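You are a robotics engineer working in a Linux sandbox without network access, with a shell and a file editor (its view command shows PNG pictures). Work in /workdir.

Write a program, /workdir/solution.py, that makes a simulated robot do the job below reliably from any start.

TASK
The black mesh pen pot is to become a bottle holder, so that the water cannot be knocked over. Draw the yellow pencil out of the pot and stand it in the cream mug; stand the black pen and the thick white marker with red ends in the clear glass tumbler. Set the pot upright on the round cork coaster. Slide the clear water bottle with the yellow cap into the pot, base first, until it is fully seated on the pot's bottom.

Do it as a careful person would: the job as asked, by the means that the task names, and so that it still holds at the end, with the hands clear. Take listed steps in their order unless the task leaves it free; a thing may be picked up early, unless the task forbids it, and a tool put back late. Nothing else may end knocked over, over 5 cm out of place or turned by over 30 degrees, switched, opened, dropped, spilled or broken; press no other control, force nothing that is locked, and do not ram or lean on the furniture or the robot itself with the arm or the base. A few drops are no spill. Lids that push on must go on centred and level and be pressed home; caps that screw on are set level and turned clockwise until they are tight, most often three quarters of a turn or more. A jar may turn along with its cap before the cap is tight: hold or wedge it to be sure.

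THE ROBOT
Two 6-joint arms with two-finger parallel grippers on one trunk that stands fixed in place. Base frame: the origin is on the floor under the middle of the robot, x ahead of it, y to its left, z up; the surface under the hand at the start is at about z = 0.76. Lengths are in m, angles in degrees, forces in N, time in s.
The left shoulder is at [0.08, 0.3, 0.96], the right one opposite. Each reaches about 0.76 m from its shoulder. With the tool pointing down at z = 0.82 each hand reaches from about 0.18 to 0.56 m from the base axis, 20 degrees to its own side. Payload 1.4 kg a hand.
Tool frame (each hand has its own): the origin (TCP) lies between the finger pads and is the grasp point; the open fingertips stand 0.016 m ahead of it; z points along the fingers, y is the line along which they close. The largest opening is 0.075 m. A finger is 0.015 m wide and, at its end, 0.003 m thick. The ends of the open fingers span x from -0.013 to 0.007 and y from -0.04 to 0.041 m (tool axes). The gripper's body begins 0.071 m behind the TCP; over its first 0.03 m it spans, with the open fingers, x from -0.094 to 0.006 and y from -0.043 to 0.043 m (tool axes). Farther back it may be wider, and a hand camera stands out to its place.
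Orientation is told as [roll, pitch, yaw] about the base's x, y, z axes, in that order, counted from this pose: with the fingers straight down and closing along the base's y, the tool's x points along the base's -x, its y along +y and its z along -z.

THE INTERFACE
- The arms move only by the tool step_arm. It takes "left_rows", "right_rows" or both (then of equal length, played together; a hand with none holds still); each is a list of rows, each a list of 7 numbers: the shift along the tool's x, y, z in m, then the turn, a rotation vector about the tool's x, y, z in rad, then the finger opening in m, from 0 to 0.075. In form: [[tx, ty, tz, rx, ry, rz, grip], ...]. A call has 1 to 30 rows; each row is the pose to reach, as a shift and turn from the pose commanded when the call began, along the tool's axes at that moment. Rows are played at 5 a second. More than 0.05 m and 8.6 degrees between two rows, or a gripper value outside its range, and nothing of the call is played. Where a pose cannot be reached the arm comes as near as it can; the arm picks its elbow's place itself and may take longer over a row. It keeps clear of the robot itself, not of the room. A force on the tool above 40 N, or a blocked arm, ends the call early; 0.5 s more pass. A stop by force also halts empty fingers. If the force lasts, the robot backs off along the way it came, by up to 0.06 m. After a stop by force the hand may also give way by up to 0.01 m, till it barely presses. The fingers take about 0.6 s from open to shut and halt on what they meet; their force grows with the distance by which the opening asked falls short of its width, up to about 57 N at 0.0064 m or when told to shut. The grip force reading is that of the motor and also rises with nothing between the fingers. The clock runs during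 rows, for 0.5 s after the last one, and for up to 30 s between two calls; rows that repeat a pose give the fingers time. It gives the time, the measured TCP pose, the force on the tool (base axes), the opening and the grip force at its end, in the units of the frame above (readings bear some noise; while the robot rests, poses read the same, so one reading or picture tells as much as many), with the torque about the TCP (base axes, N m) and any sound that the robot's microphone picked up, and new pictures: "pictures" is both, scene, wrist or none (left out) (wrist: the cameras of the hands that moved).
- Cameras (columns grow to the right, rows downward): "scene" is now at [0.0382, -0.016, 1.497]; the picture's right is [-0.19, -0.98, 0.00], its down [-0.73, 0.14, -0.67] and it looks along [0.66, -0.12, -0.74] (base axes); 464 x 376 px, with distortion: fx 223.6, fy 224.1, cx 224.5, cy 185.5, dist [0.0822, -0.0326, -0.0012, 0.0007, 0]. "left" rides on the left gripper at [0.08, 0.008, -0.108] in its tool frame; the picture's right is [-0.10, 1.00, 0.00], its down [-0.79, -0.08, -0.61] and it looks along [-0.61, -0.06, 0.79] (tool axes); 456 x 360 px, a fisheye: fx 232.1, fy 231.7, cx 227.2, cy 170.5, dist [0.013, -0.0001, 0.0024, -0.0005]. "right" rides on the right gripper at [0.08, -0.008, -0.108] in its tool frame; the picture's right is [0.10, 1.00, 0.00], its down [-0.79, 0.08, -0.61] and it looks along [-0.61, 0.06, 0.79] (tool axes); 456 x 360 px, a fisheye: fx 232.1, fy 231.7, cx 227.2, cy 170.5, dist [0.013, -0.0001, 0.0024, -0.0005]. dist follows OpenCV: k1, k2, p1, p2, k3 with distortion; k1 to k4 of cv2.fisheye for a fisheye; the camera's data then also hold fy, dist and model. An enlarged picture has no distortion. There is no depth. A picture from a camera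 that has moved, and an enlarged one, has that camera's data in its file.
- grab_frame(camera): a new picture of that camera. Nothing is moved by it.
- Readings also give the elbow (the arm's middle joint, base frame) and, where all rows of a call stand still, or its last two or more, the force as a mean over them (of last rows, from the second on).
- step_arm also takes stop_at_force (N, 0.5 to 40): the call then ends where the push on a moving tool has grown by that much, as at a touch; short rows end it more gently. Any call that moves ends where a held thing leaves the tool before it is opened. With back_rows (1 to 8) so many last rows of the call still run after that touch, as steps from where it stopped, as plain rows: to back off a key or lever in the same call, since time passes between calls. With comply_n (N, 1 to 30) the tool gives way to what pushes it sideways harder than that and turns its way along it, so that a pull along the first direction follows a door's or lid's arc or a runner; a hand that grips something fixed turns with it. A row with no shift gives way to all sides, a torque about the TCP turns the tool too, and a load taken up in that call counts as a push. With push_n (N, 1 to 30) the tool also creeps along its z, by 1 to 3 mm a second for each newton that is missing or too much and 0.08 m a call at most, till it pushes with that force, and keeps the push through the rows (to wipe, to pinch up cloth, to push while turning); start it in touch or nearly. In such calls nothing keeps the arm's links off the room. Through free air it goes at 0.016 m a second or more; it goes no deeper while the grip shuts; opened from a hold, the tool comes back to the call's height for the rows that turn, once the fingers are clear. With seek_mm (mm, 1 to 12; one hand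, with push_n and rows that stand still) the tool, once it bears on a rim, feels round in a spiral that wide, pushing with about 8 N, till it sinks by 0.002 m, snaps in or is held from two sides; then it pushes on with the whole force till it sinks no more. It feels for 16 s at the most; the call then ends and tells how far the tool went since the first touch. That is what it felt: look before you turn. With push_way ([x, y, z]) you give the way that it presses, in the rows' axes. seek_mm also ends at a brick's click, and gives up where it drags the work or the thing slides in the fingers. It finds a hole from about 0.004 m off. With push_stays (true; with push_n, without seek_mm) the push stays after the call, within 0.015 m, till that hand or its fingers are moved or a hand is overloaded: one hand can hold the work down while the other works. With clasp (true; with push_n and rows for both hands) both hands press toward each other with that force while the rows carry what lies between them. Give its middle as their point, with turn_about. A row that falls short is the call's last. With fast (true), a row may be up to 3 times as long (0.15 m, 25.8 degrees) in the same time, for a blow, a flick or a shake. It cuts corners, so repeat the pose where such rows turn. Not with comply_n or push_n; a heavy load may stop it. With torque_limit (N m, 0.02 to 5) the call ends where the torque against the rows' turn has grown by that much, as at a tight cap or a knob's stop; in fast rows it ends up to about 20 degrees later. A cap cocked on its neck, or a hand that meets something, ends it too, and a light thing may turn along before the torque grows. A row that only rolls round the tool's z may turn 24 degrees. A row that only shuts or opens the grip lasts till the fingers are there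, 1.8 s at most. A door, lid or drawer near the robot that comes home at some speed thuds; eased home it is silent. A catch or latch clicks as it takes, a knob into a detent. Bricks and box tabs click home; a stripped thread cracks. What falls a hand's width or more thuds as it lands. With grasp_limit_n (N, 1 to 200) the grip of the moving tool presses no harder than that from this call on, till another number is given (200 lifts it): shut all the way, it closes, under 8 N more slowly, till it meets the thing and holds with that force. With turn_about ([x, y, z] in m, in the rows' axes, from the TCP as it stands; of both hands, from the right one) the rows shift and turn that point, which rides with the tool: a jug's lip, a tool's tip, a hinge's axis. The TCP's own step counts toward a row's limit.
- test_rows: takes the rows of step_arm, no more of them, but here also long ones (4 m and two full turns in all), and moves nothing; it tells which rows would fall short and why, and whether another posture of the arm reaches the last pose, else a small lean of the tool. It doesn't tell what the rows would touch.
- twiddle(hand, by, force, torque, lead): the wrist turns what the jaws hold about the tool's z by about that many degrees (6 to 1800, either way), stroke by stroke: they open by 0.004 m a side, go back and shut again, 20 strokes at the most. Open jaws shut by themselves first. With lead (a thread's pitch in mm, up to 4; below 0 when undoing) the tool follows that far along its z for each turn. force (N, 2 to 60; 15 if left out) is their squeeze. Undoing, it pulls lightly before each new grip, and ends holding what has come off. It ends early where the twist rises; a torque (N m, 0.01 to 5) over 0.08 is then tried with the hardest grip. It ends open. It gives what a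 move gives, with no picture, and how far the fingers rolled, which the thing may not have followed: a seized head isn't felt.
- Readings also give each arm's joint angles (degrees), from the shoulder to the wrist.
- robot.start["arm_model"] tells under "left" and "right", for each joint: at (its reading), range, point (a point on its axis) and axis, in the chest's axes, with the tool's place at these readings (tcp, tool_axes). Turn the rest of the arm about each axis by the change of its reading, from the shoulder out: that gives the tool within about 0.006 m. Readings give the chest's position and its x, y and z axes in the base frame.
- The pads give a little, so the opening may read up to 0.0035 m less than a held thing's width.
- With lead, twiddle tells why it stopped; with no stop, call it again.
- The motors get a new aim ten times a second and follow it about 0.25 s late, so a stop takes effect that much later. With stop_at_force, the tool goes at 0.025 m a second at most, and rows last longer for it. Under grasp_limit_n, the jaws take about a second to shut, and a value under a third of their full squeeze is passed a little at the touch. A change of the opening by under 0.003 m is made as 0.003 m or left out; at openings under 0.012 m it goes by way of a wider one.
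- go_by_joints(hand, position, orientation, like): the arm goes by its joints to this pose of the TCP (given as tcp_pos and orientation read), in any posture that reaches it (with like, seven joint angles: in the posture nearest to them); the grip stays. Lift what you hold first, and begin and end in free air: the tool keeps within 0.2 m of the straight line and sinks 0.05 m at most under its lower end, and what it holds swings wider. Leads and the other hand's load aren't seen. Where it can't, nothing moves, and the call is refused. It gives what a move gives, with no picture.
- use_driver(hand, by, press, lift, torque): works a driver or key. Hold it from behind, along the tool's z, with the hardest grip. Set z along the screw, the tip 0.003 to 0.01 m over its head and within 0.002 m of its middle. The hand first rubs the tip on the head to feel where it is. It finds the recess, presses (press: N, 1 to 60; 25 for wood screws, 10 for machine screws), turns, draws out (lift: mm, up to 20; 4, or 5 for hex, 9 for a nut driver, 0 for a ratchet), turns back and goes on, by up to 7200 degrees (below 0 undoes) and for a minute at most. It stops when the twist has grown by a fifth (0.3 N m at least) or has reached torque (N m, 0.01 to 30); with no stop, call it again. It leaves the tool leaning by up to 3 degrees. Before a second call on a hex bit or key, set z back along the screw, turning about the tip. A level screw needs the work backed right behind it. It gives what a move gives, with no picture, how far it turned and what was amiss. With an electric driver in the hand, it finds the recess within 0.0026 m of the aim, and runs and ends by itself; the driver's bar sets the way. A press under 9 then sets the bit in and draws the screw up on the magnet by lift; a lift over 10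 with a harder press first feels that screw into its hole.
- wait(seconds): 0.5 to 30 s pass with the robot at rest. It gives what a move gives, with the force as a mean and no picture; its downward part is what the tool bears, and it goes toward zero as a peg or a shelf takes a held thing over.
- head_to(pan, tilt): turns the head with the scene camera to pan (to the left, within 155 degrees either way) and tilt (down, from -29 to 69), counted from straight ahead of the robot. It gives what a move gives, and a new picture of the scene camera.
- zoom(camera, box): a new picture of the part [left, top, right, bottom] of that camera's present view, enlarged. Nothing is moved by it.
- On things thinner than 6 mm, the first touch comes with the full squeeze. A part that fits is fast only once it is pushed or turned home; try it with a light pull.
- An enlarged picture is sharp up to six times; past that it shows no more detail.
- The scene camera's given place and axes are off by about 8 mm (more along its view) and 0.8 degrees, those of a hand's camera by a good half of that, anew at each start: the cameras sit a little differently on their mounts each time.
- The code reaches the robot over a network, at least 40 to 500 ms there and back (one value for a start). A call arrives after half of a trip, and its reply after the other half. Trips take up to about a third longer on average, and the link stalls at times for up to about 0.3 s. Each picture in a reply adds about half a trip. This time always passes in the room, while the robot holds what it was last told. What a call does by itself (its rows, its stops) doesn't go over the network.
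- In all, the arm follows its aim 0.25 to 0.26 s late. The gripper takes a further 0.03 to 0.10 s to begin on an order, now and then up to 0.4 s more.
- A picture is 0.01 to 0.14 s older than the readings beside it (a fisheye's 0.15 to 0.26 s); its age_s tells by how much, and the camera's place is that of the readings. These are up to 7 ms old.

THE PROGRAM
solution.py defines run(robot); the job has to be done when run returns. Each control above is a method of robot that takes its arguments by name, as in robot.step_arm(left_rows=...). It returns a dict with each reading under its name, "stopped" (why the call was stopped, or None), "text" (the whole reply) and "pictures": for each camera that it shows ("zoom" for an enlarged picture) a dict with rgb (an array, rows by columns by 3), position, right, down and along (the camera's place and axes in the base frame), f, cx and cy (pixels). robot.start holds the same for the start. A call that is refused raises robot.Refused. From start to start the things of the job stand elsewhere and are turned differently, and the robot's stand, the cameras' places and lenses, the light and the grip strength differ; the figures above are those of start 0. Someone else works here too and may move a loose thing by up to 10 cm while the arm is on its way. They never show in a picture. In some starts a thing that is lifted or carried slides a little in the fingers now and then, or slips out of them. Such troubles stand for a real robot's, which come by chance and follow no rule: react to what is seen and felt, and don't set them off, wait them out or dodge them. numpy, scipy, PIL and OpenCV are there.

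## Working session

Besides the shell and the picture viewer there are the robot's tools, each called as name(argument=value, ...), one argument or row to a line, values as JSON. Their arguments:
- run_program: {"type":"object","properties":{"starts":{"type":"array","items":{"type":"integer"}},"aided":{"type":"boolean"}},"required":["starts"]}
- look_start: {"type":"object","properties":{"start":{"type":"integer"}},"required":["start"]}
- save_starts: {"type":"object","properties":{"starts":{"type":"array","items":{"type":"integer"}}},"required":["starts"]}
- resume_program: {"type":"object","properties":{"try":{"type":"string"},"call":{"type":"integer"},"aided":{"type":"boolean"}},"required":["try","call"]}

Start 0 reads:
t: 0.0
left_tcp_pos: [0.3974, 0.2989, 0.8843]
left_orientation: [0.1, -0.1, -0.5]
left_wrist_force: [-0.5, -0.1, -0.9]
left_ft_torque: [-0.01, -0.04, -0.03]
left_finger_gap: 0.0751
left_grip_force: 0.1
left_joint angles: [0.3, 26.8, 0.0, 93.4, 59.8, 90.1, -0.2]
left_elbow: [0.199, 0.299, 1.1959]
right_tcp_pos: [0.3943, -0.3008, 0.8842]
right_orientation: [-0.3, 0.7, 0.3]
right_wrist_force: [0.2, 1.0, 0.3]
right_ft_torque: [-0.03, 0.0, 0.0]
right_finger_gap: 0.0751
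right_grip_force: 0.0
right_joint angles: [0.1, 26.9, 0.0, 93.3, 60.5, 90.3, -0.2]
right_elbow: [0.1989, -0.2999, 1.1949]
chest position: [0.0002, 0.0001, 0.9601]
chest axes: [[1.0, 0.0, 0.0], [0.0, 1.0, 0.0], [0.0, 0.0, 1.0]]
head pan, tilt: [-10.7, 48.0]
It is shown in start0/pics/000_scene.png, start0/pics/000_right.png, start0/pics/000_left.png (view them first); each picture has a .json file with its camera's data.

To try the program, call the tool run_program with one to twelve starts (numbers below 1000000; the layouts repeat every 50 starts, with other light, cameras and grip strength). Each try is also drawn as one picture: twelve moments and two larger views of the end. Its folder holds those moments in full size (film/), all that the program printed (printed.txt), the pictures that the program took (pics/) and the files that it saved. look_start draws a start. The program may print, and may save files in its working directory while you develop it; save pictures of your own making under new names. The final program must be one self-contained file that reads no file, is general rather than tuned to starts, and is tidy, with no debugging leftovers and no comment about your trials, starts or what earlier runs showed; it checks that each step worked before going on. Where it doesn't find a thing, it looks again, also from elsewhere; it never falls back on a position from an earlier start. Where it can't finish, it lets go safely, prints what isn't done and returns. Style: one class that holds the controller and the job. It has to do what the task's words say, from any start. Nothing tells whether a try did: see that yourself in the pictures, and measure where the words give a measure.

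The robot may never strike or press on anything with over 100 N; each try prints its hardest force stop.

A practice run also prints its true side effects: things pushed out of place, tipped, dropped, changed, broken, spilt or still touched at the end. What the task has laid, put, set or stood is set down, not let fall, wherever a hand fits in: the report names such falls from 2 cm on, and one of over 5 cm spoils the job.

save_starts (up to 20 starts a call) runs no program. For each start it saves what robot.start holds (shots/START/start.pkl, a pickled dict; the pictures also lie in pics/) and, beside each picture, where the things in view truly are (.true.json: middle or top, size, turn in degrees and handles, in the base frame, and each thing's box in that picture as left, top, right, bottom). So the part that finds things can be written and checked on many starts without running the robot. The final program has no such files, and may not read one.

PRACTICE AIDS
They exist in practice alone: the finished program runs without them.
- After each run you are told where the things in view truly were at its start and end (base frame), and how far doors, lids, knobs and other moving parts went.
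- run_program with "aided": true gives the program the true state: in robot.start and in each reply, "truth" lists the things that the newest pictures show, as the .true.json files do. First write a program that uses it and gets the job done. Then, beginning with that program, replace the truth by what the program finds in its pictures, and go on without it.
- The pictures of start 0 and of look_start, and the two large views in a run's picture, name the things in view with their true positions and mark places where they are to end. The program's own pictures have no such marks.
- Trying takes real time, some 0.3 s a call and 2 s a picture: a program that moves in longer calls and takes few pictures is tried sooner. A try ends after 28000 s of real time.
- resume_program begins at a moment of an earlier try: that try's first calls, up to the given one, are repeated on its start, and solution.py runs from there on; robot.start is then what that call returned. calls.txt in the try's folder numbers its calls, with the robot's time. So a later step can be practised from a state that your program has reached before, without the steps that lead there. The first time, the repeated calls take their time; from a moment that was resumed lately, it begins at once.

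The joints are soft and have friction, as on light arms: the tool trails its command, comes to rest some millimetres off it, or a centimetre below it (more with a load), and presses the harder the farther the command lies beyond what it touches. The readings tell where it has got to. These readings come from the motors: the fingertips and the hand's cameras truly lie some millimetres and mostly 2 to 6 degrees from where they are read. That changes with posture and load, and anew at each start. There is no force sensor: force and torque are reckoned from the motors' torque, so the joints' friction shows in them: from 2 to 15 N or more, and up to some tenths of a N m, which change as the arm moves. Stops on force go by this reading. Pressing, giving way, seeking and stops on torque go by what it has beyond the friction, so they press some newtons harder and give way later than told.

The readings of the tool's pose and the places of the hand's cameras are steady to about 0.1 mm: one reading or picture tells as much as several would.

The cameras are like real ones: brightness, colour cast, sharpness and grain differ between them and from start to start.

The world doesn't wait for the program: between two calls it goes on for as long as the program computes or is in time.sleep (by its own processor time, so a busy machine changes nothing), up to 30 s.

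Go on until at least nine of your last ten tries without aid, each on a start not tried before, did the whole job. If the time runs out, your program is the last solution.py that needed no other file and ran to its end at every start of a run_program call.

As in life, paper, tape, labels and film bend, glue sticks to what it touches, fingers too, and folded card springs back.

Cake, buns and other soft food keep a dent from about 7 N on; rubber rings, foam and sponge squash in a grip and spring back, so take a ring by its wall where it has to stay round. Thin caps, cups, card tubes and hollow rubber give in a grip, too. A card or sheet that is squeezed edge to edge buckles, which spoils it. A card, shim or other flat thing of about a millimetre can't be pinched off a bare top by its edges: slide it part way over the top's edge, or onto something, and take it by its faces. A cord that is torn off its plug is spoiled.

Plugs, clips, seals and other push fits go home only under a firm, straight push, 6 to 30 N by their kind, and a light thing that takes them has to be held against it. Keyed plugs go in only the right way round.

```bash
cd /workdir; ls -laR . | head -60; cat start0/pics/*.json; nproc; free -g; python3 -c "import cv2, scipy, numpy; print(cv2.__version__, scipy.__version__, numpy.__version__)"; pip list 2>/dev/null
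```

```text
.:
total 16
drwxr-xr-x  4 agent agent 4096 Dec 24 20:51 .
drwxr-xr-x 22 root  root  4096 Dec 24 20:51 ..
drwxr-xr-x  2 agent agent 4096 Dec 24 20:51 pics
drwxr-xr-x  3 agent agent 4096 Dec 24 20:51 start0

./pics:
total 8
drwxr-xr-x 2 agent agent 4096 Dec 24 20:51 .
drwxr-xr-x 4 agent agent 4096 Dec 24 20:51 ..

./start0:
total 12
drwxr-xr-x 3 agent agent 4096 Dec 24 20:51 .
drwxr-xr-x 4 agent agent 4096 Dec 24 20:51 ..
drwxr-xr-x 2 agent agent 4096 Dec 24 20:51 pics

./start0/pics:
total 888
drwxr-xr-x 2 agent agent   4096 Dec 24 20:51 .
drwxr-xr-x 3 agent agent   4096 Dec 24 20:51 ..
-rw-r--r-- 1 agent agent    275 Jan  1  1970 000_left.json
-rw-r--r-- 1 agent agent 297507 Jan  1  1970 000_left.png
-rw-r--r-- 1 agent agent    275 Jan  1  1970 000_right.json
-rw-r--r-- 1 agent agent 268665 Jan  1  1970 000_right.png
-rw-r--r-- 1 agent agent    277 Jan  1  1970 000_scene.json
-rw-r--r-- 1 agent agent 319431 Jan  1  1970 000_scene.png
{"position": [0.3178, 0.3068, 0.9922], "right": [0.1051, 0.9945, 0.0022], "down": [0.7844, -0.0843, 0.6145], "along": [0.6113, -0.0628, -0.7889], "f": 232.1, "cx": 227.2, "cy": 170.5, "fy": 231.7, "dist": [0.013, -0.0001, 0.0024, -0.0005], "model": "fisheye", "age_s": 0.209}{"position": [0.3167, -0.3088, 0.9929], "right": [-0.1034, 0.9946, -0.0033], "down": [0.7936, 0.0844, 0.6026], "along": [0.5996, 0.0596, -0.798], "f": 232.1, "cx": 227.2, "cy": 170.5, "fy": 231.7, "dist": [0.013, -0.0001, 0.0024, -0.0005], "model": "fisheye", "age_s": 0.206}{"position": [0.0382, -0.016, 1.497], "right": [-0.1861, -0.9825, 0.0], "down": [-0.7306, 0.1384, -0.6686], "along": [0.6569, -0.1244, -0.7436], "f": 223.6, "cx": 224.5, "cy": 185.5, "fy": 224.1, "dist": [0.0822, -0.0326, -0.0012, 0.0007, 0], "model": "radial", "age_s": 0.136}2
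               total        used        free      shared  buff/cache   available
Mem:               3           0           3           0           0           3
Swap:              0           0           0
4.12.0 1.16.1 2.3.5
```

View /workdir/start0/pics/000_scene.png

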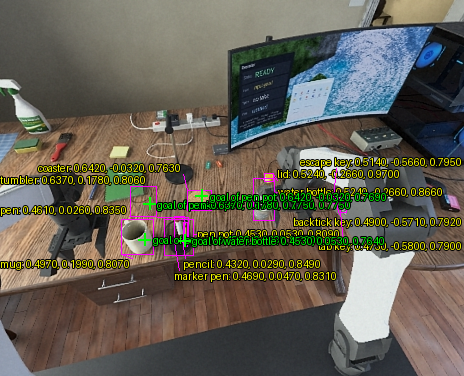

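View /workdir/start0/pics/000_right.png

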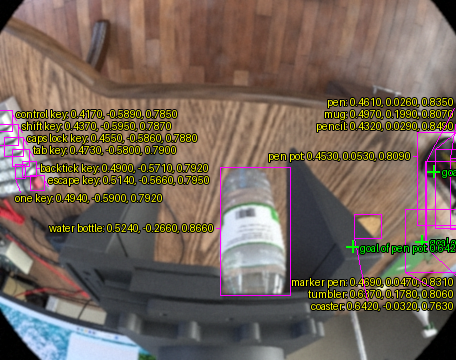

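View /workdir/start0/pics/000_left.png

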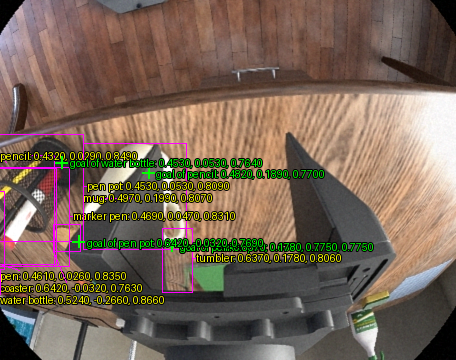

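save_starts(
  starts=[0,1,2,3,4,5,6,7,8,9,10,11,12,13,14,15,16,17,18,19],
)

```text
shots/0: start.pkl, pics/000_scene.true.json, pics/000_right.true.json, pics/000_left.true.json
shots/1: start.pkl, pics/000_scene.true.json, pics/000_right.true.json, pics/000_left.true.json
shots/2: start.pkl, pics/000_scene.true.json, pics/000_right.true.json, pics/000_left.true.json
shots/3: start.pkl, pics/000_scene.true.json, pics/000_right.true.json, pics/000_left.true.json
shots/4: start.pkl, pics/000_scene.true.json, pics/000_right.true.json, pics/000_left.true.json
shots/5: start.pkl, pics/000_scene.true.json, pics/000_right.true.json, pics/000_left.true.json
shots/6: start.pkl, pics/000_scene.true.json, pics/000_right.true.json, pics/000_left.true.json
shots/7: start.pkl, pics/000_scene.true.json, pics/000_right.true.json, pics/000_left.true.json
shots/8: start.pkl, pics/000_scene.true.json, pics/000_right.true.json, pics/000_left.true.json
shots/9: start.pkl, pics/000_scene.true.json, pics/000_right.true.json, pics/000_left.true.json
shots/10: start.pkl, pics/000_scene.true.json, pics/000_right.true.json, pics/000_left.true.json
shots/11: start.pkl, pics/000_scene.true.json, pics/000_right.true.json, pics/000_left.true.json
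shots/12: start.pkl, pics/000_scene.true.json, pics/000_right.true.json, pics/000_left.true.json
shots/13: start.pkl, pics/000_scene.true.json, pics/000_right.true.json, pics/000_left.true.json
shots/14: start.pkl, pics/000_scene.true.json, pics/000_right.true.json, pics/000_left.true.json
shots/15: start.pkl, pics/000_scene.true.json, pics/000_right.true.json, pics/000_left.true.json
shots/16: start.pkl, pics/000_scene.true.json, pics/000_right.true.json, pics/000_left.true.json
shots/17: start.pkl, pics/000_scene.true.json, pics/000_right.true.json, pics/000_left.true.json
shots/18: start.pkl, pics/000_scene.true.json, pics/000_right.true.json, pics/000_left.true.json
shots/19: start.pkl, pics/000_scene.true.json, pics/000_right.true.json, pics/000_left.true.json
```

```bash
cd /workdir; ls shots/0 shots/0/pics; cat shots/0/pics/000_scene.true.json; echo; python3 -c "
import pickle
s=pickle.load(open('shots/0/start.pkl','rb'))
for k,v in s.items():
    if k=='pictures':
        for c,p in v.items(): print(c,{a:(b if a!='rgb' else b.shape) for a,b in p.items()})
    else: print(k,':',v)
"
```

```text
shots/0:
pics
start.pkl

shots/0/pics:
000_left.json
000_left.png
000_left.true.json
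000_right.json
000_right.png
000_right.true.json
000_scene.json
000_scene.png
000_scene.true.json
{"time_s": 0.0, "things": [{"name": "pencil", "centre": [0.432, 0.029, 0.849], "size": [0.172, 0.008, 0.008], "yaw": 48.0, "tilt": 96, "foot_top_z": [0.763, 0.935], "box": [183, 222, 187, 246]}, {"name": "mug", "centre": [0.497, 0.199, 0.807], "size": [0.116, 0.078, 0.095], "yaw": 33.0, "tilt": 0, "foot_top_z": [0.76, 0.855], "handles": [[0.542, 0.228, 0.815]], "box": [121, 219, 153, 254]}, {"name": "marker pen", "centre": [0.469, 0.047, 0.831], "size": [0.135, 0.02, 0.018], "yaw": -86.0, "tilt": 90, "foot_top_z": [0.764, 0.899], "box": [174, 216, 184, 242]}, {"name": "tumbler", "centre": [0.637, 0.178, 0.806], "size": [0.08, 0.078, 0.092], "yaw": -93.0, "tilt": 0, "foot_top_z": [0.76, 0.852], "box": [130, 186, 156, 216]}, {"name": "pen", "centre": [0.461, 0.026, 0.835], "size": [0.142, 0.012, 0.01], "yaw": 103.0, "tilt": 91, "foot_top_z": [0.763, 0.906], "box": [184, 217, 188, 239]}, {"name": "pen pot", "centre": [0.453, 0.053, 0.809], "size": [0.08, 0.08, 0.098], "yaw": 168.0, "tilt": 0, "foot_top_z": [0.76, 0.858], "box": [164, 219, 193, 255]}, {"name": "coaster", "centre": [0.642, -0.032, 0.763], "size": [0.1, 0.1, 0.006], "yaw": 167.0, "tilt": 0, "foot_top_z": [0.76, 0.766], "box": [187, 190, 211, 210]}, {"name": "water bottle", "centre": [0.524, -0.266, 0.866], "size": [0.064, 0.064, 0.213], "yaw": 167.0, "tilt": 0, "foot_top_z": [0.76, 0.973], "box": [253, 178, 274, 220]}, {"name": "lid", "centre": [0.524, -0.266, 0.97], "size": [0.032, 0.032, 0.013], "yaw": 167.0, "tilt": 0, "foot_top_z": [0.963, 0.976], "box": [264, 173, 273, 181]}, {"name": "backtick key", "centre": [0.49, -0.571, 0.792], "handles": [[0.489, -0.571, 0.797]], "moves": "slides", "axis": [0.09, 0.02,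 -1.0], "now": -0.0, "shut_open": [0.0, 0.004], "box": [337, 202, 344, 208]}, {"name": "escape key", "centre": [0.514, -0.566, 0.795], "handles": [[0.513, -0.566, 0.799]], "moves": "slides", "axis": [0.09, 0.02, -1.0], "now": -0.0, "shut_open": [0.0, 0.004], "box": [333, 198, 339, 203]}, {"name": "tab key", "centre": [0.473, -0.58, 0.79], "handles": [[0.472, -0.58, 0.794]], "moves": "slides", "axis": [0.09, 0.02, -1.0], "now": -0.0, "shut_open": [0.0, 0.004], "box": [340, 205, 346, 212]}, {"name": "control key", "centre": [0.417, -0.589, 0.785], "handles": [[0.416, -0.589, 0.789]], "moves": "slides", "axis": [0.09, 0.02, -1.0], "now": -0.0, "shut_open": [0.0, 0.004]}, {"name": "caps lock key", "centre": [0.455, -0.586, 0.788], "handles": [[0.454, -0.586, 0.792]], "moves": "slides", "axis": [0.09, 0.02, -1.0], "now": -0.0, "shut_open": [0.0, 0.004]}, {"name": "shift key", "centre": [0.437, -0.595, 0.787], "handles": [[0.436, -0.595, 0.79]], "moves": "slides", "axis": [0.09, 0.02, -1.0], "now": -0.0, "shut_open": [0.0, 0.004]}, {"name": "one key", "centre": [0.494, -0.59, 0.792], "handles": [[0.493, -0.59, 0.797]], "moves": "slides", "axis": [0.09, 0.02, -1.0], "now": -0.0, "shut_open": [0.0, 0.004]}]}
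stopped : None
text : t: 0.0
left_tcp_pos: [0.3974, 0.2989, 0.8843]
left_orientation: [0.1, -0.1, -0.5]
left_wrist_force: [-0.5, -0.1, -0.9]
left_ft_torque: [-0.01, -0.04, -0.03]
left_finger_gap: 0.0751
left_grip_force: 0.1
left_joint angles: [0.3, 26.8, 0.0, 93.4, 59.8, 90.1, -0.2]
left_elbow: [0.199, 0.299, 1.1959]
right_tcp_pos: [0.3943, -0.3008, 0.8842]
right_orientation: [-0.3, 0.7, 0.3]
right_wrist_force: [0.2, 1.0, 0.3]
right_ft_torque: [-0.03, 0.0, 0.0]
right_finger_gap: 0.0751
right_grip_force: 0.0
right_joint angles: [0.1, 26.9, 0.0, 93.3, 60.5, 90.3, -0.2]
right_elbow: [0.1989, -0.2999, 1.1949]
chest position: [0.0002, 0.0001, 0.9601]
chest axes: [[1.0, 0.0, 0.0], [0.0, 1.0, 0.0], [0.0, 0.0, 1.0]]
head pan, tilt: [-10.7, 48.0]
t : 0.0
left_tcp_pos : [0.3974, 0.2989, 0.8843]
left_orientation : [0.1, -0.1, -0.5]
left_wrist_force : [-0.5, -0.1, -0.9]
left_ft_torque : [-0.01, -0.04, -0.03]
left_finger_gap : 0.0751
left_grip_force : 0.1
left_joint angles : [0.3, 26.8, 0.0, 93.4, 59.8, 90.1, -0.2]
left_elbow : [0.199, 0.299, 1.1959]
right_tcp_pos : [0.3943, -0.3008, 0.8842]
right_orientation : [-0.3, 0.7, 0.3]
right_wrist_force : [0.2, 1.0, 0.3]
right_ft_torque : [-0.03, 0.0, 0.0]
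right_finger_gap : 0.0751
right_grip_force : 0.0
right_joint angles : [0.1, 26.9, 0.0, 93.3, 60.5, 90.3, -0.2]
right_elbow : [0.1989, -0.2999, 1.1949]
chest position : [0.0002, 0.0001, 0.9601]
chest axes : [[1.0, 0.0, 0.0], [0.0, 1.0, 0.0], [0.0, 0.0, 1.0]]
head pan, tilt : [-10.7, 48.0]
scene {'position': array([ 0.0382, -0.016 ,  1.497 ]), 'right': array([-0.1861, -0.9825,  0.    ]), 'down': array([-0.7306,  0.1384, -0.6686]), 'along': array([ 0.6569, -0.1244, -0.7436]), 'f': 223.6, 'cx': 224.5, 'cy': 185.5, 'fy': 224.1, 'dist': array([ 0.0822, -0.0326, -0.0012,  0.0007,  0.    ]), 'model': 'radial', 'age_s': 0.136, 'rgb': (376, 464, 3)}
right {'position': array([ 0.3167, -0.3088,  0.9929]), 'right': array([-0.1034,  0.9946, -0.0033]), 'down': array([0.7936, 0.0844, 0.6026]), 'along': array([ 0.5996,  0.0596, -0.798 ]), 'f': 232.1, 'cx': 227.2, 'cy': 170.5, 'fy': 231.7, 'dist': array([ 0.013 , -0.0001,  0.0024, -0.0005]), 'model': 'fisheye', 'age_s': 0.206, 'rgb': (360, 456, 3)}
left {'position': array([0.3178, 0.3068, 0.9922]), 'right': array([0.1051, 0.9945, 0.0022]), 'down': array([ 0.7844, -0.0843,  0.6145]), 'along': array([ 0.6113, -0.0628, -0.7889]), 'f': 232.1, 'cx': 227.2, 'cy': 170.5, 'fy': 231.7, 'dist': array([ 0.013 , -0.0001,  0.0024, -0.0005]), 'model': 'fisheye', 'age_s': 0.209, 'rgb': (360, 456, 3)}
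arm_model : {'left': {'at': [0.25, 26.75, 0.0, 93.36, 59.75, 90.05, -0.22], 'range': [[-148.0, 173.0], [-88.0, 118.0], [0.0, 0.0], [2.0, 175.0], [-88.0, 88.0], [2.0, 178.0], [-118.0, 118.0]], 'point': [[0.06, 0.3, -0.0409], [0.08, 0.2999, 0.0], [0.08, 0.2999, 0.0], [0.1988, 0.2994, 0.2357], [0.4409, 0.2983, 0.1647], [0.4805, 0.2981, 0.0908], [0.4411, 0.2984, 0.0554]], 'axis': [[0.0, 0.0, -1.0], [0.0044, 1.0, 0.0], [0.0, 0.0, 0.0], [0.0044, 1.0, 0.0], [0.0044, 1.0, 0.0], [1.0, -0.0044, 0.0024], [-0.0024, -0.0009, 1.0]], 'slides': [False, False, False, False, False, False, False], 'tcp': [0.3974, 0.2988, -0.0757], 'tool_axes': [[-1.0, 0.0083, -0.0024], [0.0083, 1.0, 0.0009], [0.0024, 0.0009, -1.0]]}, 'right': {'at': [0.05, 26.88, 0.0, 93.32, 60.51, 90.31, -0.24], 'range': [[-148.0, 173.0], [-88.0, 118.0], [0.0, 0.0], [2.0, 175.0], [-88.0, 88.0], [2.0, 178.0], [-118.0, 118.0]], 'point': [[0.06, -0.3, -0.0409], [0.08, -0.3, 0.0], [0.08, -0.3, 0.0], [0.1994, -0.2999, 0.2355], [0.4413, -0.2996, 0.1641], [0.4799, -0.2996, 0.0896], [0.4399, -0.2999, 0.0548]], 'axis': [[0.0, 0.0, 1.0], [-0.0009, 1.0, 0.0], [0.0, 0.0, 0.0], [-0.0009, 1.0, 0.0], [-0.0009, 1.0, 0.0], [-0.9999, -0.0009, 0.0124], [-0.0124, -0.0055, -0.9999]], 'slides': [False, False, False, False, False, False, False], 'tcp': [0.3943, -0.3008, -0.0757], 'tool_axes': [[-0.9999, -0.0051, 0.0125], [-0.0052, 1.0, -0.0054], [-0.0124, -0.0055, -0.9999]]}}
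```

save_starts(
  starts=[20,21,22,23,24,25,26,27,28,29,30,31,32,33,34,35,36,37,38,39],
)

```text
shots/20: start.pkl, pics/000_scene.true.json, pics/000_right.true.json, pics/000_left.true.json
shots/21: start.pkl, pics/000_scene.true.json, pics/000_right.true.json, pics/000_left.true.json
shots/22: start.pkl, pics/000_scene.true.json, pics/000_right.true.json, pics/000_left.true.json
shots/23: start.pkl, pics/000_scene.true.json, pics/000_right.true.json, pics/000_left.true.json
shots/24: start.pkl, pics/000_scene.true.json, pics/000_right.true.json, pics/000_left.true.json
shots/25: start.pkl, pics/000_scene.true.json, pics/000_right.true.json, pics/000_left.true.json
shots/26: start.pkl, pics/000_scene.true.json, pics/000_right.true.json, pics/000_left.true.json
shots/27: start.pkl, pics/000_scene.true.json, pics/000_right.true.json, pics/000_left.true.json
start 28: the simulator could not run this start; take another
shots/29: start.pkl, pics/000_scene.true.json, pics/000_right.true.json, pics/000_left.true.json
shots/30: start.pkl, pics/000_scene.true.json, pics/000_right.true.json, pics/000_left.true.json
shots/31: start.pkl, pics/000_scene.true.json, pics/000_right.true.json, pics/000_left.true.json
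shots/32: start.pkl, pics/000_scene.true.json, pics/000_right.true.json, pics/000_left.true.json
shots/33: start.pkl, pics/000_scene.true.json, pics/000_right.true.json, pics/000_left.true.json
shots/34: start.pkl, pics/000_scene.true.json, pics/000_right.true.json, pics/000_left.true.json
shots/35: start.pkl, pics/000_scene.true.json, pics/000_right.true.json, pics/000_left.true.json
shots/36: start.pkl, pics/000_scene.true.json, pics/000_right.true.json, pics/000_left.true.json
shots/37: start.pkl, pics/000_scene.true.json, pics/000_right.true.json, pics/000_left.true.json
shots/38: start.pkl, pics/000_scene.true.json, pics/000_right.true.json, pics/000_left.true.json
shots/39: start.pkl, pics/000_scene.true.json, pics/000_right.true.json, pics/000_left.true.json
```

```bash
cd /workdir; mkdir -p view; cat > mont.py <<'E'
import sys, cv2, numpy as np
def mont(files, out, cols=3, scale=1.0, labels=None):
    ims=[cv2.imread(f) if isinstance(f,str) else f for f in files]
    ims=[cv2.resize(i,None,fx=scale,fy=scale,interpolation=cv2.INTER_CUBIC) for i in ims]
    h=max(i.shape[0] for i in ims); w=max(i.shape[1] for i in ims)
    rows=(len(ims)+cols-1)//cols
    M=np.zeros((rows*h,cols*w,3),np.uint8)
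    for k,i in enumerate(ims):
        r,c=divmod(k,cols); M[r*h:r*h+i.shape[0],c*w:c*w+i.shape[1]]=i
        if labels: cv2.putText(M,str(labels[k]),(c*w+4,r*h+16),0,0.5,(0,255,255),1)
    cv2.imwrite(out,M)
if __name__=='__main__':
    mont(sys.argv[4:],sys.argv[1],int(sys.argv[2]),float(sys.argv[3]),[f.split('/')[-1] for f in sys.argv[4:]])
E
python3 -c "
from mont import *
mont([f'shots/{i}/pics/000_scene.png' for i in range(12)],'view/a.png',4,1.0,list(range(12)))
mont([f'shots/0/pics/000_scene.png'],'view/b.png',1,3.0)
"
python3 - <<'E'
import json,glob,pickle
for i in range(40):
    try: T={}; 
    except: pass
    try:
        for c in ['scene','left','right']:
            for t in json.load(open(f'/workdir/shots/{i}/pics/000_{c}.true.json'))['things']: T[t['name']]=t
    except: continue
    s=pickle.load(open(f'/workdir/shots/{i}/start.pkl','rb'))
    print(i,' '.join(f"{n[:7]}:{T[n]['centre'][0]:.3f},{T[n]['centre'][1]:.3f}" if n in T else n+':-' for n in ['pen pot','mug','tumbler','coaster','water bottle']), T['mug']['yaw'], T['pen pot']['foot_top_z'], s['head pan, tilt'], s['left_tcp_pos'], s['chest position'])
E
```

```text
0 pen pot:0.453,0.053 mug:0.497,0.199 tumbler:0.637,0.178 coaster:0.642,-0.032 water b:0.524,-0.266 33.0 [0.76, 0.858] [-10.7, 48.0] [0.3974, 0.2989, 0.8843] [0.0002, 0.0001, 0.9601]
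1 pen pot:0.466,0.080 mug:0.458,0.309 tumbler:0.659,0.132 coaster:0.609,-0.024 water b:0.586,-0.176 -110.0 [0.76, 0.858] [12.5, 60.7] [0.3966, 0.2988, 0.8848] [0.0001, 0.0001, 0.9599]
2 pen pot:0.521,0.083 mug:0.656,0.307 tumbler:0.686,0.099 coaster:0.617,-0.129 water b:0.484,-0.292 62.0 [0.76, 0.858] [-1.3, 49.3] [0.398, 0.2984, 0.8845] [0.0001, -0.0, 0.9598]
3 pen pot:0.403,-0.026 mug:0.436,0.188 tumbler:0.565,0.100 coaster:0.548,-0.173 water b:0.392,-0.225 -159.0 [0.76, 0.858] [-7.3, 50.7] [0.3987, 0.3032, 0.8863] [0.0001, 0.0001, 0.96]
4 pen pot:0.538,0.048 mug:0.503,0.241 tumbler:0.679,0.066 coaster:0.658,-0.107 water b:0.483,-0.322 -103.0 [0.76, 0.858] [-9.4, 44.1] [0.3982, 0.3014, 0.8848] [-0.0001, -0.0001, 0.9601]
5 pen pot:0.535,0.031 mug:0.660,0.236 tumbler:0.675,-0.003 coaster:0.527,-0.133 water b:0.581,-0.251 -33.0 [0.76, 0.858] [7.7, 45.3] [0.3969, 0.2998, 0.8851] [-0.0001, 0.0001, 0.9601]
6 pen pot:0.470,0.162 mug:0.514,0.289 tumbler:0.586,0.072 coaster:0.563,-0.122 water b:0.491,-0.294 89.0 [0.76, 0.858] [4.6, 48.2] [0.3992, 0.3004, 0.8855] [-0.0002, 0.0, 0.96]
7 pen pot:0.446,0.161 mug:0.505,0.310 tumbler:0.597,0.114 coaster:0.627,-0.104 water b:0.475,-0.135 -56.0 [0.76, 0.858] [14.6, 57.3] [0.3938, 0.3, 0.8928] [-0.0001, 0.0001, 0.9601]
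8 pen pot:0.573,0.097 mug:0.538,0.232 tumbler:0.719,0.102 coaster:0.647,-0.056 water b:0.483,-0.104 -24.0 [0.76, 0.858] [11.6, 54.2] [0.398, 0.2993, 0.8852] [-0.0001, 0.0, 0.9601]
9 pen pot:0.492,-0.006 mug:0.608,0.327 tumbler:0.650,0.042 coaster:0.700,-0.090 water b:0.528,-0.266 89.0 [0.76, 0.858] [-4.8, 55.4] [0.3986, 0.2985, 0.8867] [-0.0, 0.0001, 0.9598]
10 pen pot:0.448,0.043 mug:0.569,0.213 tumbler:0.641,0.020 coaster:0.453,-0.125 water b:0.620,-0.210 116.0 [0.76, 0.858] [-1.4, 57.2] [0.3967, 0.3015, 0.8859] [-0.0001, -0.0, 0.9602]
11 pen pot:0.459,0.095 mug:0.527,0.246 tumbler:0.666,0.053 coaster:0.494,-0.139 water b:0.615,-0.163 126.0 [0.76, 0.858] [0.1, 48.2] [0.3978, 0.2994, 0.8858] [0.0002, 0.0001, 0.9601]
12 pen pot:0.529,0.079 mug:0.554,0.328 tumbler:0.721,0.072 coaster:0.641,-0.113 water b:0.595,-0.251 62.0 [0.76, 0.858] [5.3, 44.7] [0.3965, 0.3029, 0.8865] [0.0, 0.0001, 0.96]
13 pen pot:0.610,0.127 mug:0.476,0.279 tumbler:0.634,0.251 coaster:0.584,0.003 water b:0.570,-0.166 -29.0 [0.76, 0.858] [5.1, 51.9] [0.3934, 0.2981, 0.8892] [0.0001, -0.0001, 0.9599]
14 pen pot:0.396,-0.053 mug:0.416,0.170 tumbler:0.612,0.083 coaster:0.569,-0.084 water b:0.419,-0.264 5.0 [0.76, 0.858] [-10.6, 65.9] [0.3974, 0.3016, 0.8856] [0.0001, -0.0, 0.9601]
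15 pen pot:0.451,0.074 mug:0.558,0.258 tumbler:0.569,0.037 coaster:0.448,-0.056 water b:0.511,-0.326 130.0 [0.76, 0.858] [1.5, 53.1] [0.3977, 0.2991, 0.888] [0.0001, 0.0001, 0.9599]
16 pen pot:0.442,-0.030 mug:0.501,0.224 tumbler:0.554,0.014 coaster:0.629,-0.126 water b:0.468,-0.334 -79.0 [0.76, 0.858] [-9.0, 63.0] [0.3976, 0.301, 0.8872] [0.0001, 0.0, 0.9598]
17 pen pot:0.485,0.097 mug:0.482,0.307 tumbler:0.600,0.214 coaster:0.626,-0.083 water b:0.467,-0.017 -90.0 [0.76, 0.858] [7.2, 57.7] [0.3969, 0.3007, 0.8852] [0.0001, 0.0001, 0.96]
18 pen pot:0.489,0.048 mug:0.658,0.299 tumbler:0.644,0.126 coaster:0.707,-0.031 water b:0.504,-0.127 37.0 [0.76, 0.858] [11.5, 53.0] [0.3962, 0.3005, 0.8852] [0.0001, 0.0001, 0.9599]
19 pen pot:0.463,0.079 mug:0.470,0.322 tumbler:0.618,0.052 coaster:0.478,-0.165 water b:0.446,-0.049 -135.0 [0.76, 0.858] [5.3, 49.9] [0.398, 0.3009, 0.8856] [0.0001, 0.0, 0.9601]
20 pen pot:0.477,0.026 mug:0.548,0.298 tumbler:0.639,0.139 coaster:0.622,-0.186 water b:0.437,-0.091 70.0 [0.76, 0.858] [3.8, 59.7] [0.3962, 0.2997, 0.8868] [-0.0, -0.0001, 0.96]
21 pen pot:0.462,0.071 mug:0.480,0.211 tumbler:0.626,0.143 coaster:0.618,0.011 water b:0.433,-0.167 54.0 [0.76, 0.858] [-2.1, 53.6] [0.3993, 0.2995, 0.8847] [-0.0001, 0.0, 0.9598]
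22 pen pot:0.480,0.125 mug:0.475,0.392 tumbler:0.633,0.151 coaster:0.559,-0.011 water b:0.469,-0.151 25.0 [0.76, 0.858] [11.0, 50.8] [0.3978, 0.298, 0.8851] [-0.0001, -0.0, 0.9602]
23 pen pot:0.491,0.084 mug:0.561,0.277 tumbler:0.647,0.116 coaster:0.620,-0.095 water b:0.492,-0.141 94.0 [0.76, 0.858] [10.1, 58.3] [0.3985, 0.3002, 0.886] [-0.0, 0.0001, 0.96]
24 pen pot:0.461,0.097 mug:0.502,0.214 tumbler:0.638,0.156 coaster:0.633,-0.080 water b:0.473,-0.237 -180.0 [0.76, 0.858] [-15.2, 54.2] [0.3972, 0.301, 0.885] [-0.0, -0.0001, 0.96]
25 pen pot:0.568,0.059 mug:0.454,0.212 tumbler:0.614,0.215 coaster:0.597,-0.075 water b:0.459,-0.199 -12.0 [0.76, 0.858] [-7.3, 49.2] [0.3986, 0.2985, 0.8855] [0.0001, -0.0002, 0.96]
26 pen pot:0.388,0.119 mug:0.450,0.286 tumbler:0.575,0.065 coaster:0.608,-0.110 water b:0.413,-0.156 173.0 [0.76, 0.858] [14.4, 53.8] [0.3969, 0.3001, 0.8854] [0.0, -0.0, 0.96]
27 pen pot:0.405,0.034 mug:0.515,0.246 tumbler:0.521,0.021 coaster:0.579,-0.124 water b:0.431,-0.230 152.0 [0.76, 0.858] [1.9, 58.3] [0.398, 0.3002, 0.8846] [-0.0, 0.0001, 0.9599]
29 pen pot:0.423,0.103 mug:0.566,0.260 tumbler:0.575,0.103 coaster:0.472,-0.110 water b:0.500,-0.235 -81.0 [0.76, 0.858] [-4.9, 59.7] [0.397, 0.3028, 0.8855] [0.0001, 0.0, 0.9599]
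30 pen pot:0.445,0.067 mug:0.554,0.225 tumbler:0.600,0.047 coaster:0.588,-0.226 water b:0.481,-0.337 15.0 [0.76, 0.858] [-3.5, 53.1] [0.3988, 0.3028, 0.8853] [-0.0001, 0.0, 0.9601]
31 pen pot:0.496,0.009 mug:0.596,0.195 tumbler:0.643,0.020 coaster:0.669,-0.181 water b:0.493,-0.252 -37.0 [0.76, 0.858] [-6.5, 54.4] [0.398, 0.3001, 0.885] [0.0001, 0.0001, 0.96]
32 pen pot:0.521,-0.050 mug:0.554,0.335 tumbler:0.701,0.109 coaster:0.675,-0.060 water b:0.637,-0.180 -86.0 [0.76, 0.858] [13.5, 45.6] [0.3931, 0.2983, 0.8891] [-0.0, -0.0001, 0.9601]
33 pen pot:0.441,-0.018 mug:0.462,0.314 tumbler:0.478,0.125 coaster:0.633,-0.042 water b:0.494,-0.141 -126.0 [0.76, 0.858] [10.5, 64.8] [0.3996, 0.3003, 0.8855] [0.0001, 0.0003, 0.9601]
34 pen pot:0.386,0.078 mug:0.420,0.254 tumbler:0.581,0.233 coaster:0.568,0.033 water b:0.462,-0.110 -105.0 [0.76, 0.858] [14.0, 61.1] [0.398, 0.2999, 0.8853] [-0.0001, 0.0001, 0.9601]
35 pen pot:0.489,-0.067 mug:0.547,0.256 tumbler:0.638,0.013 coaster:0.594,-0.204 water b:0.523,-0.331 -121.0 [0.76, 0.858] [-0.5, 54.7] [0.3972, 0.2997, 0.8874] [0.0, 0.0, 0.9598]
36 pen pot:0.490,0.042 mug:0.507,0.214 tumbler:0.678,0.225 coaster:0.680,-0.014 water b:0.602,-0.206 -49.0 [0.76, 0.858] [-6.4, 55.8] [0.3996, 0.2967, 0.8853] [0.0001, -0.0001, 0.9599]
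37 pen pot:0.419,0.067 mug:0.563,0.239 tumbler:0.564,0.085 coaster:0.577,-0.111 water b:0.385,-0.086 86.0 [0.76, 0.858] [15.7, 52.4] [0.3977, 0.2973, 0.8856] [0.0001, 0.0001, 0.96]
38 pen pot:0.453,0.077 mug:0.460,0.261 tumbler:0.654,0.107 coaster:0.635,-0.043 water b:0.607,-0.157 9.0 [0.76, 0.858] [8.5, 55.8] [0.3976, 0.2984, 0.8852] [-0.0002, 0.0001, 0.9599]
39 pen pot:0.444,0.058 mug:0.563,0.192 tumbler:0.571,0.059 coaster:0.551,-0.068 water b:0.484,-0.267 -8.0 [0.76, 0.858] [-5.0, 46.1] [0.3974, 0.3001, 0.8852] [0.0, 0.0002, 0.96]
```

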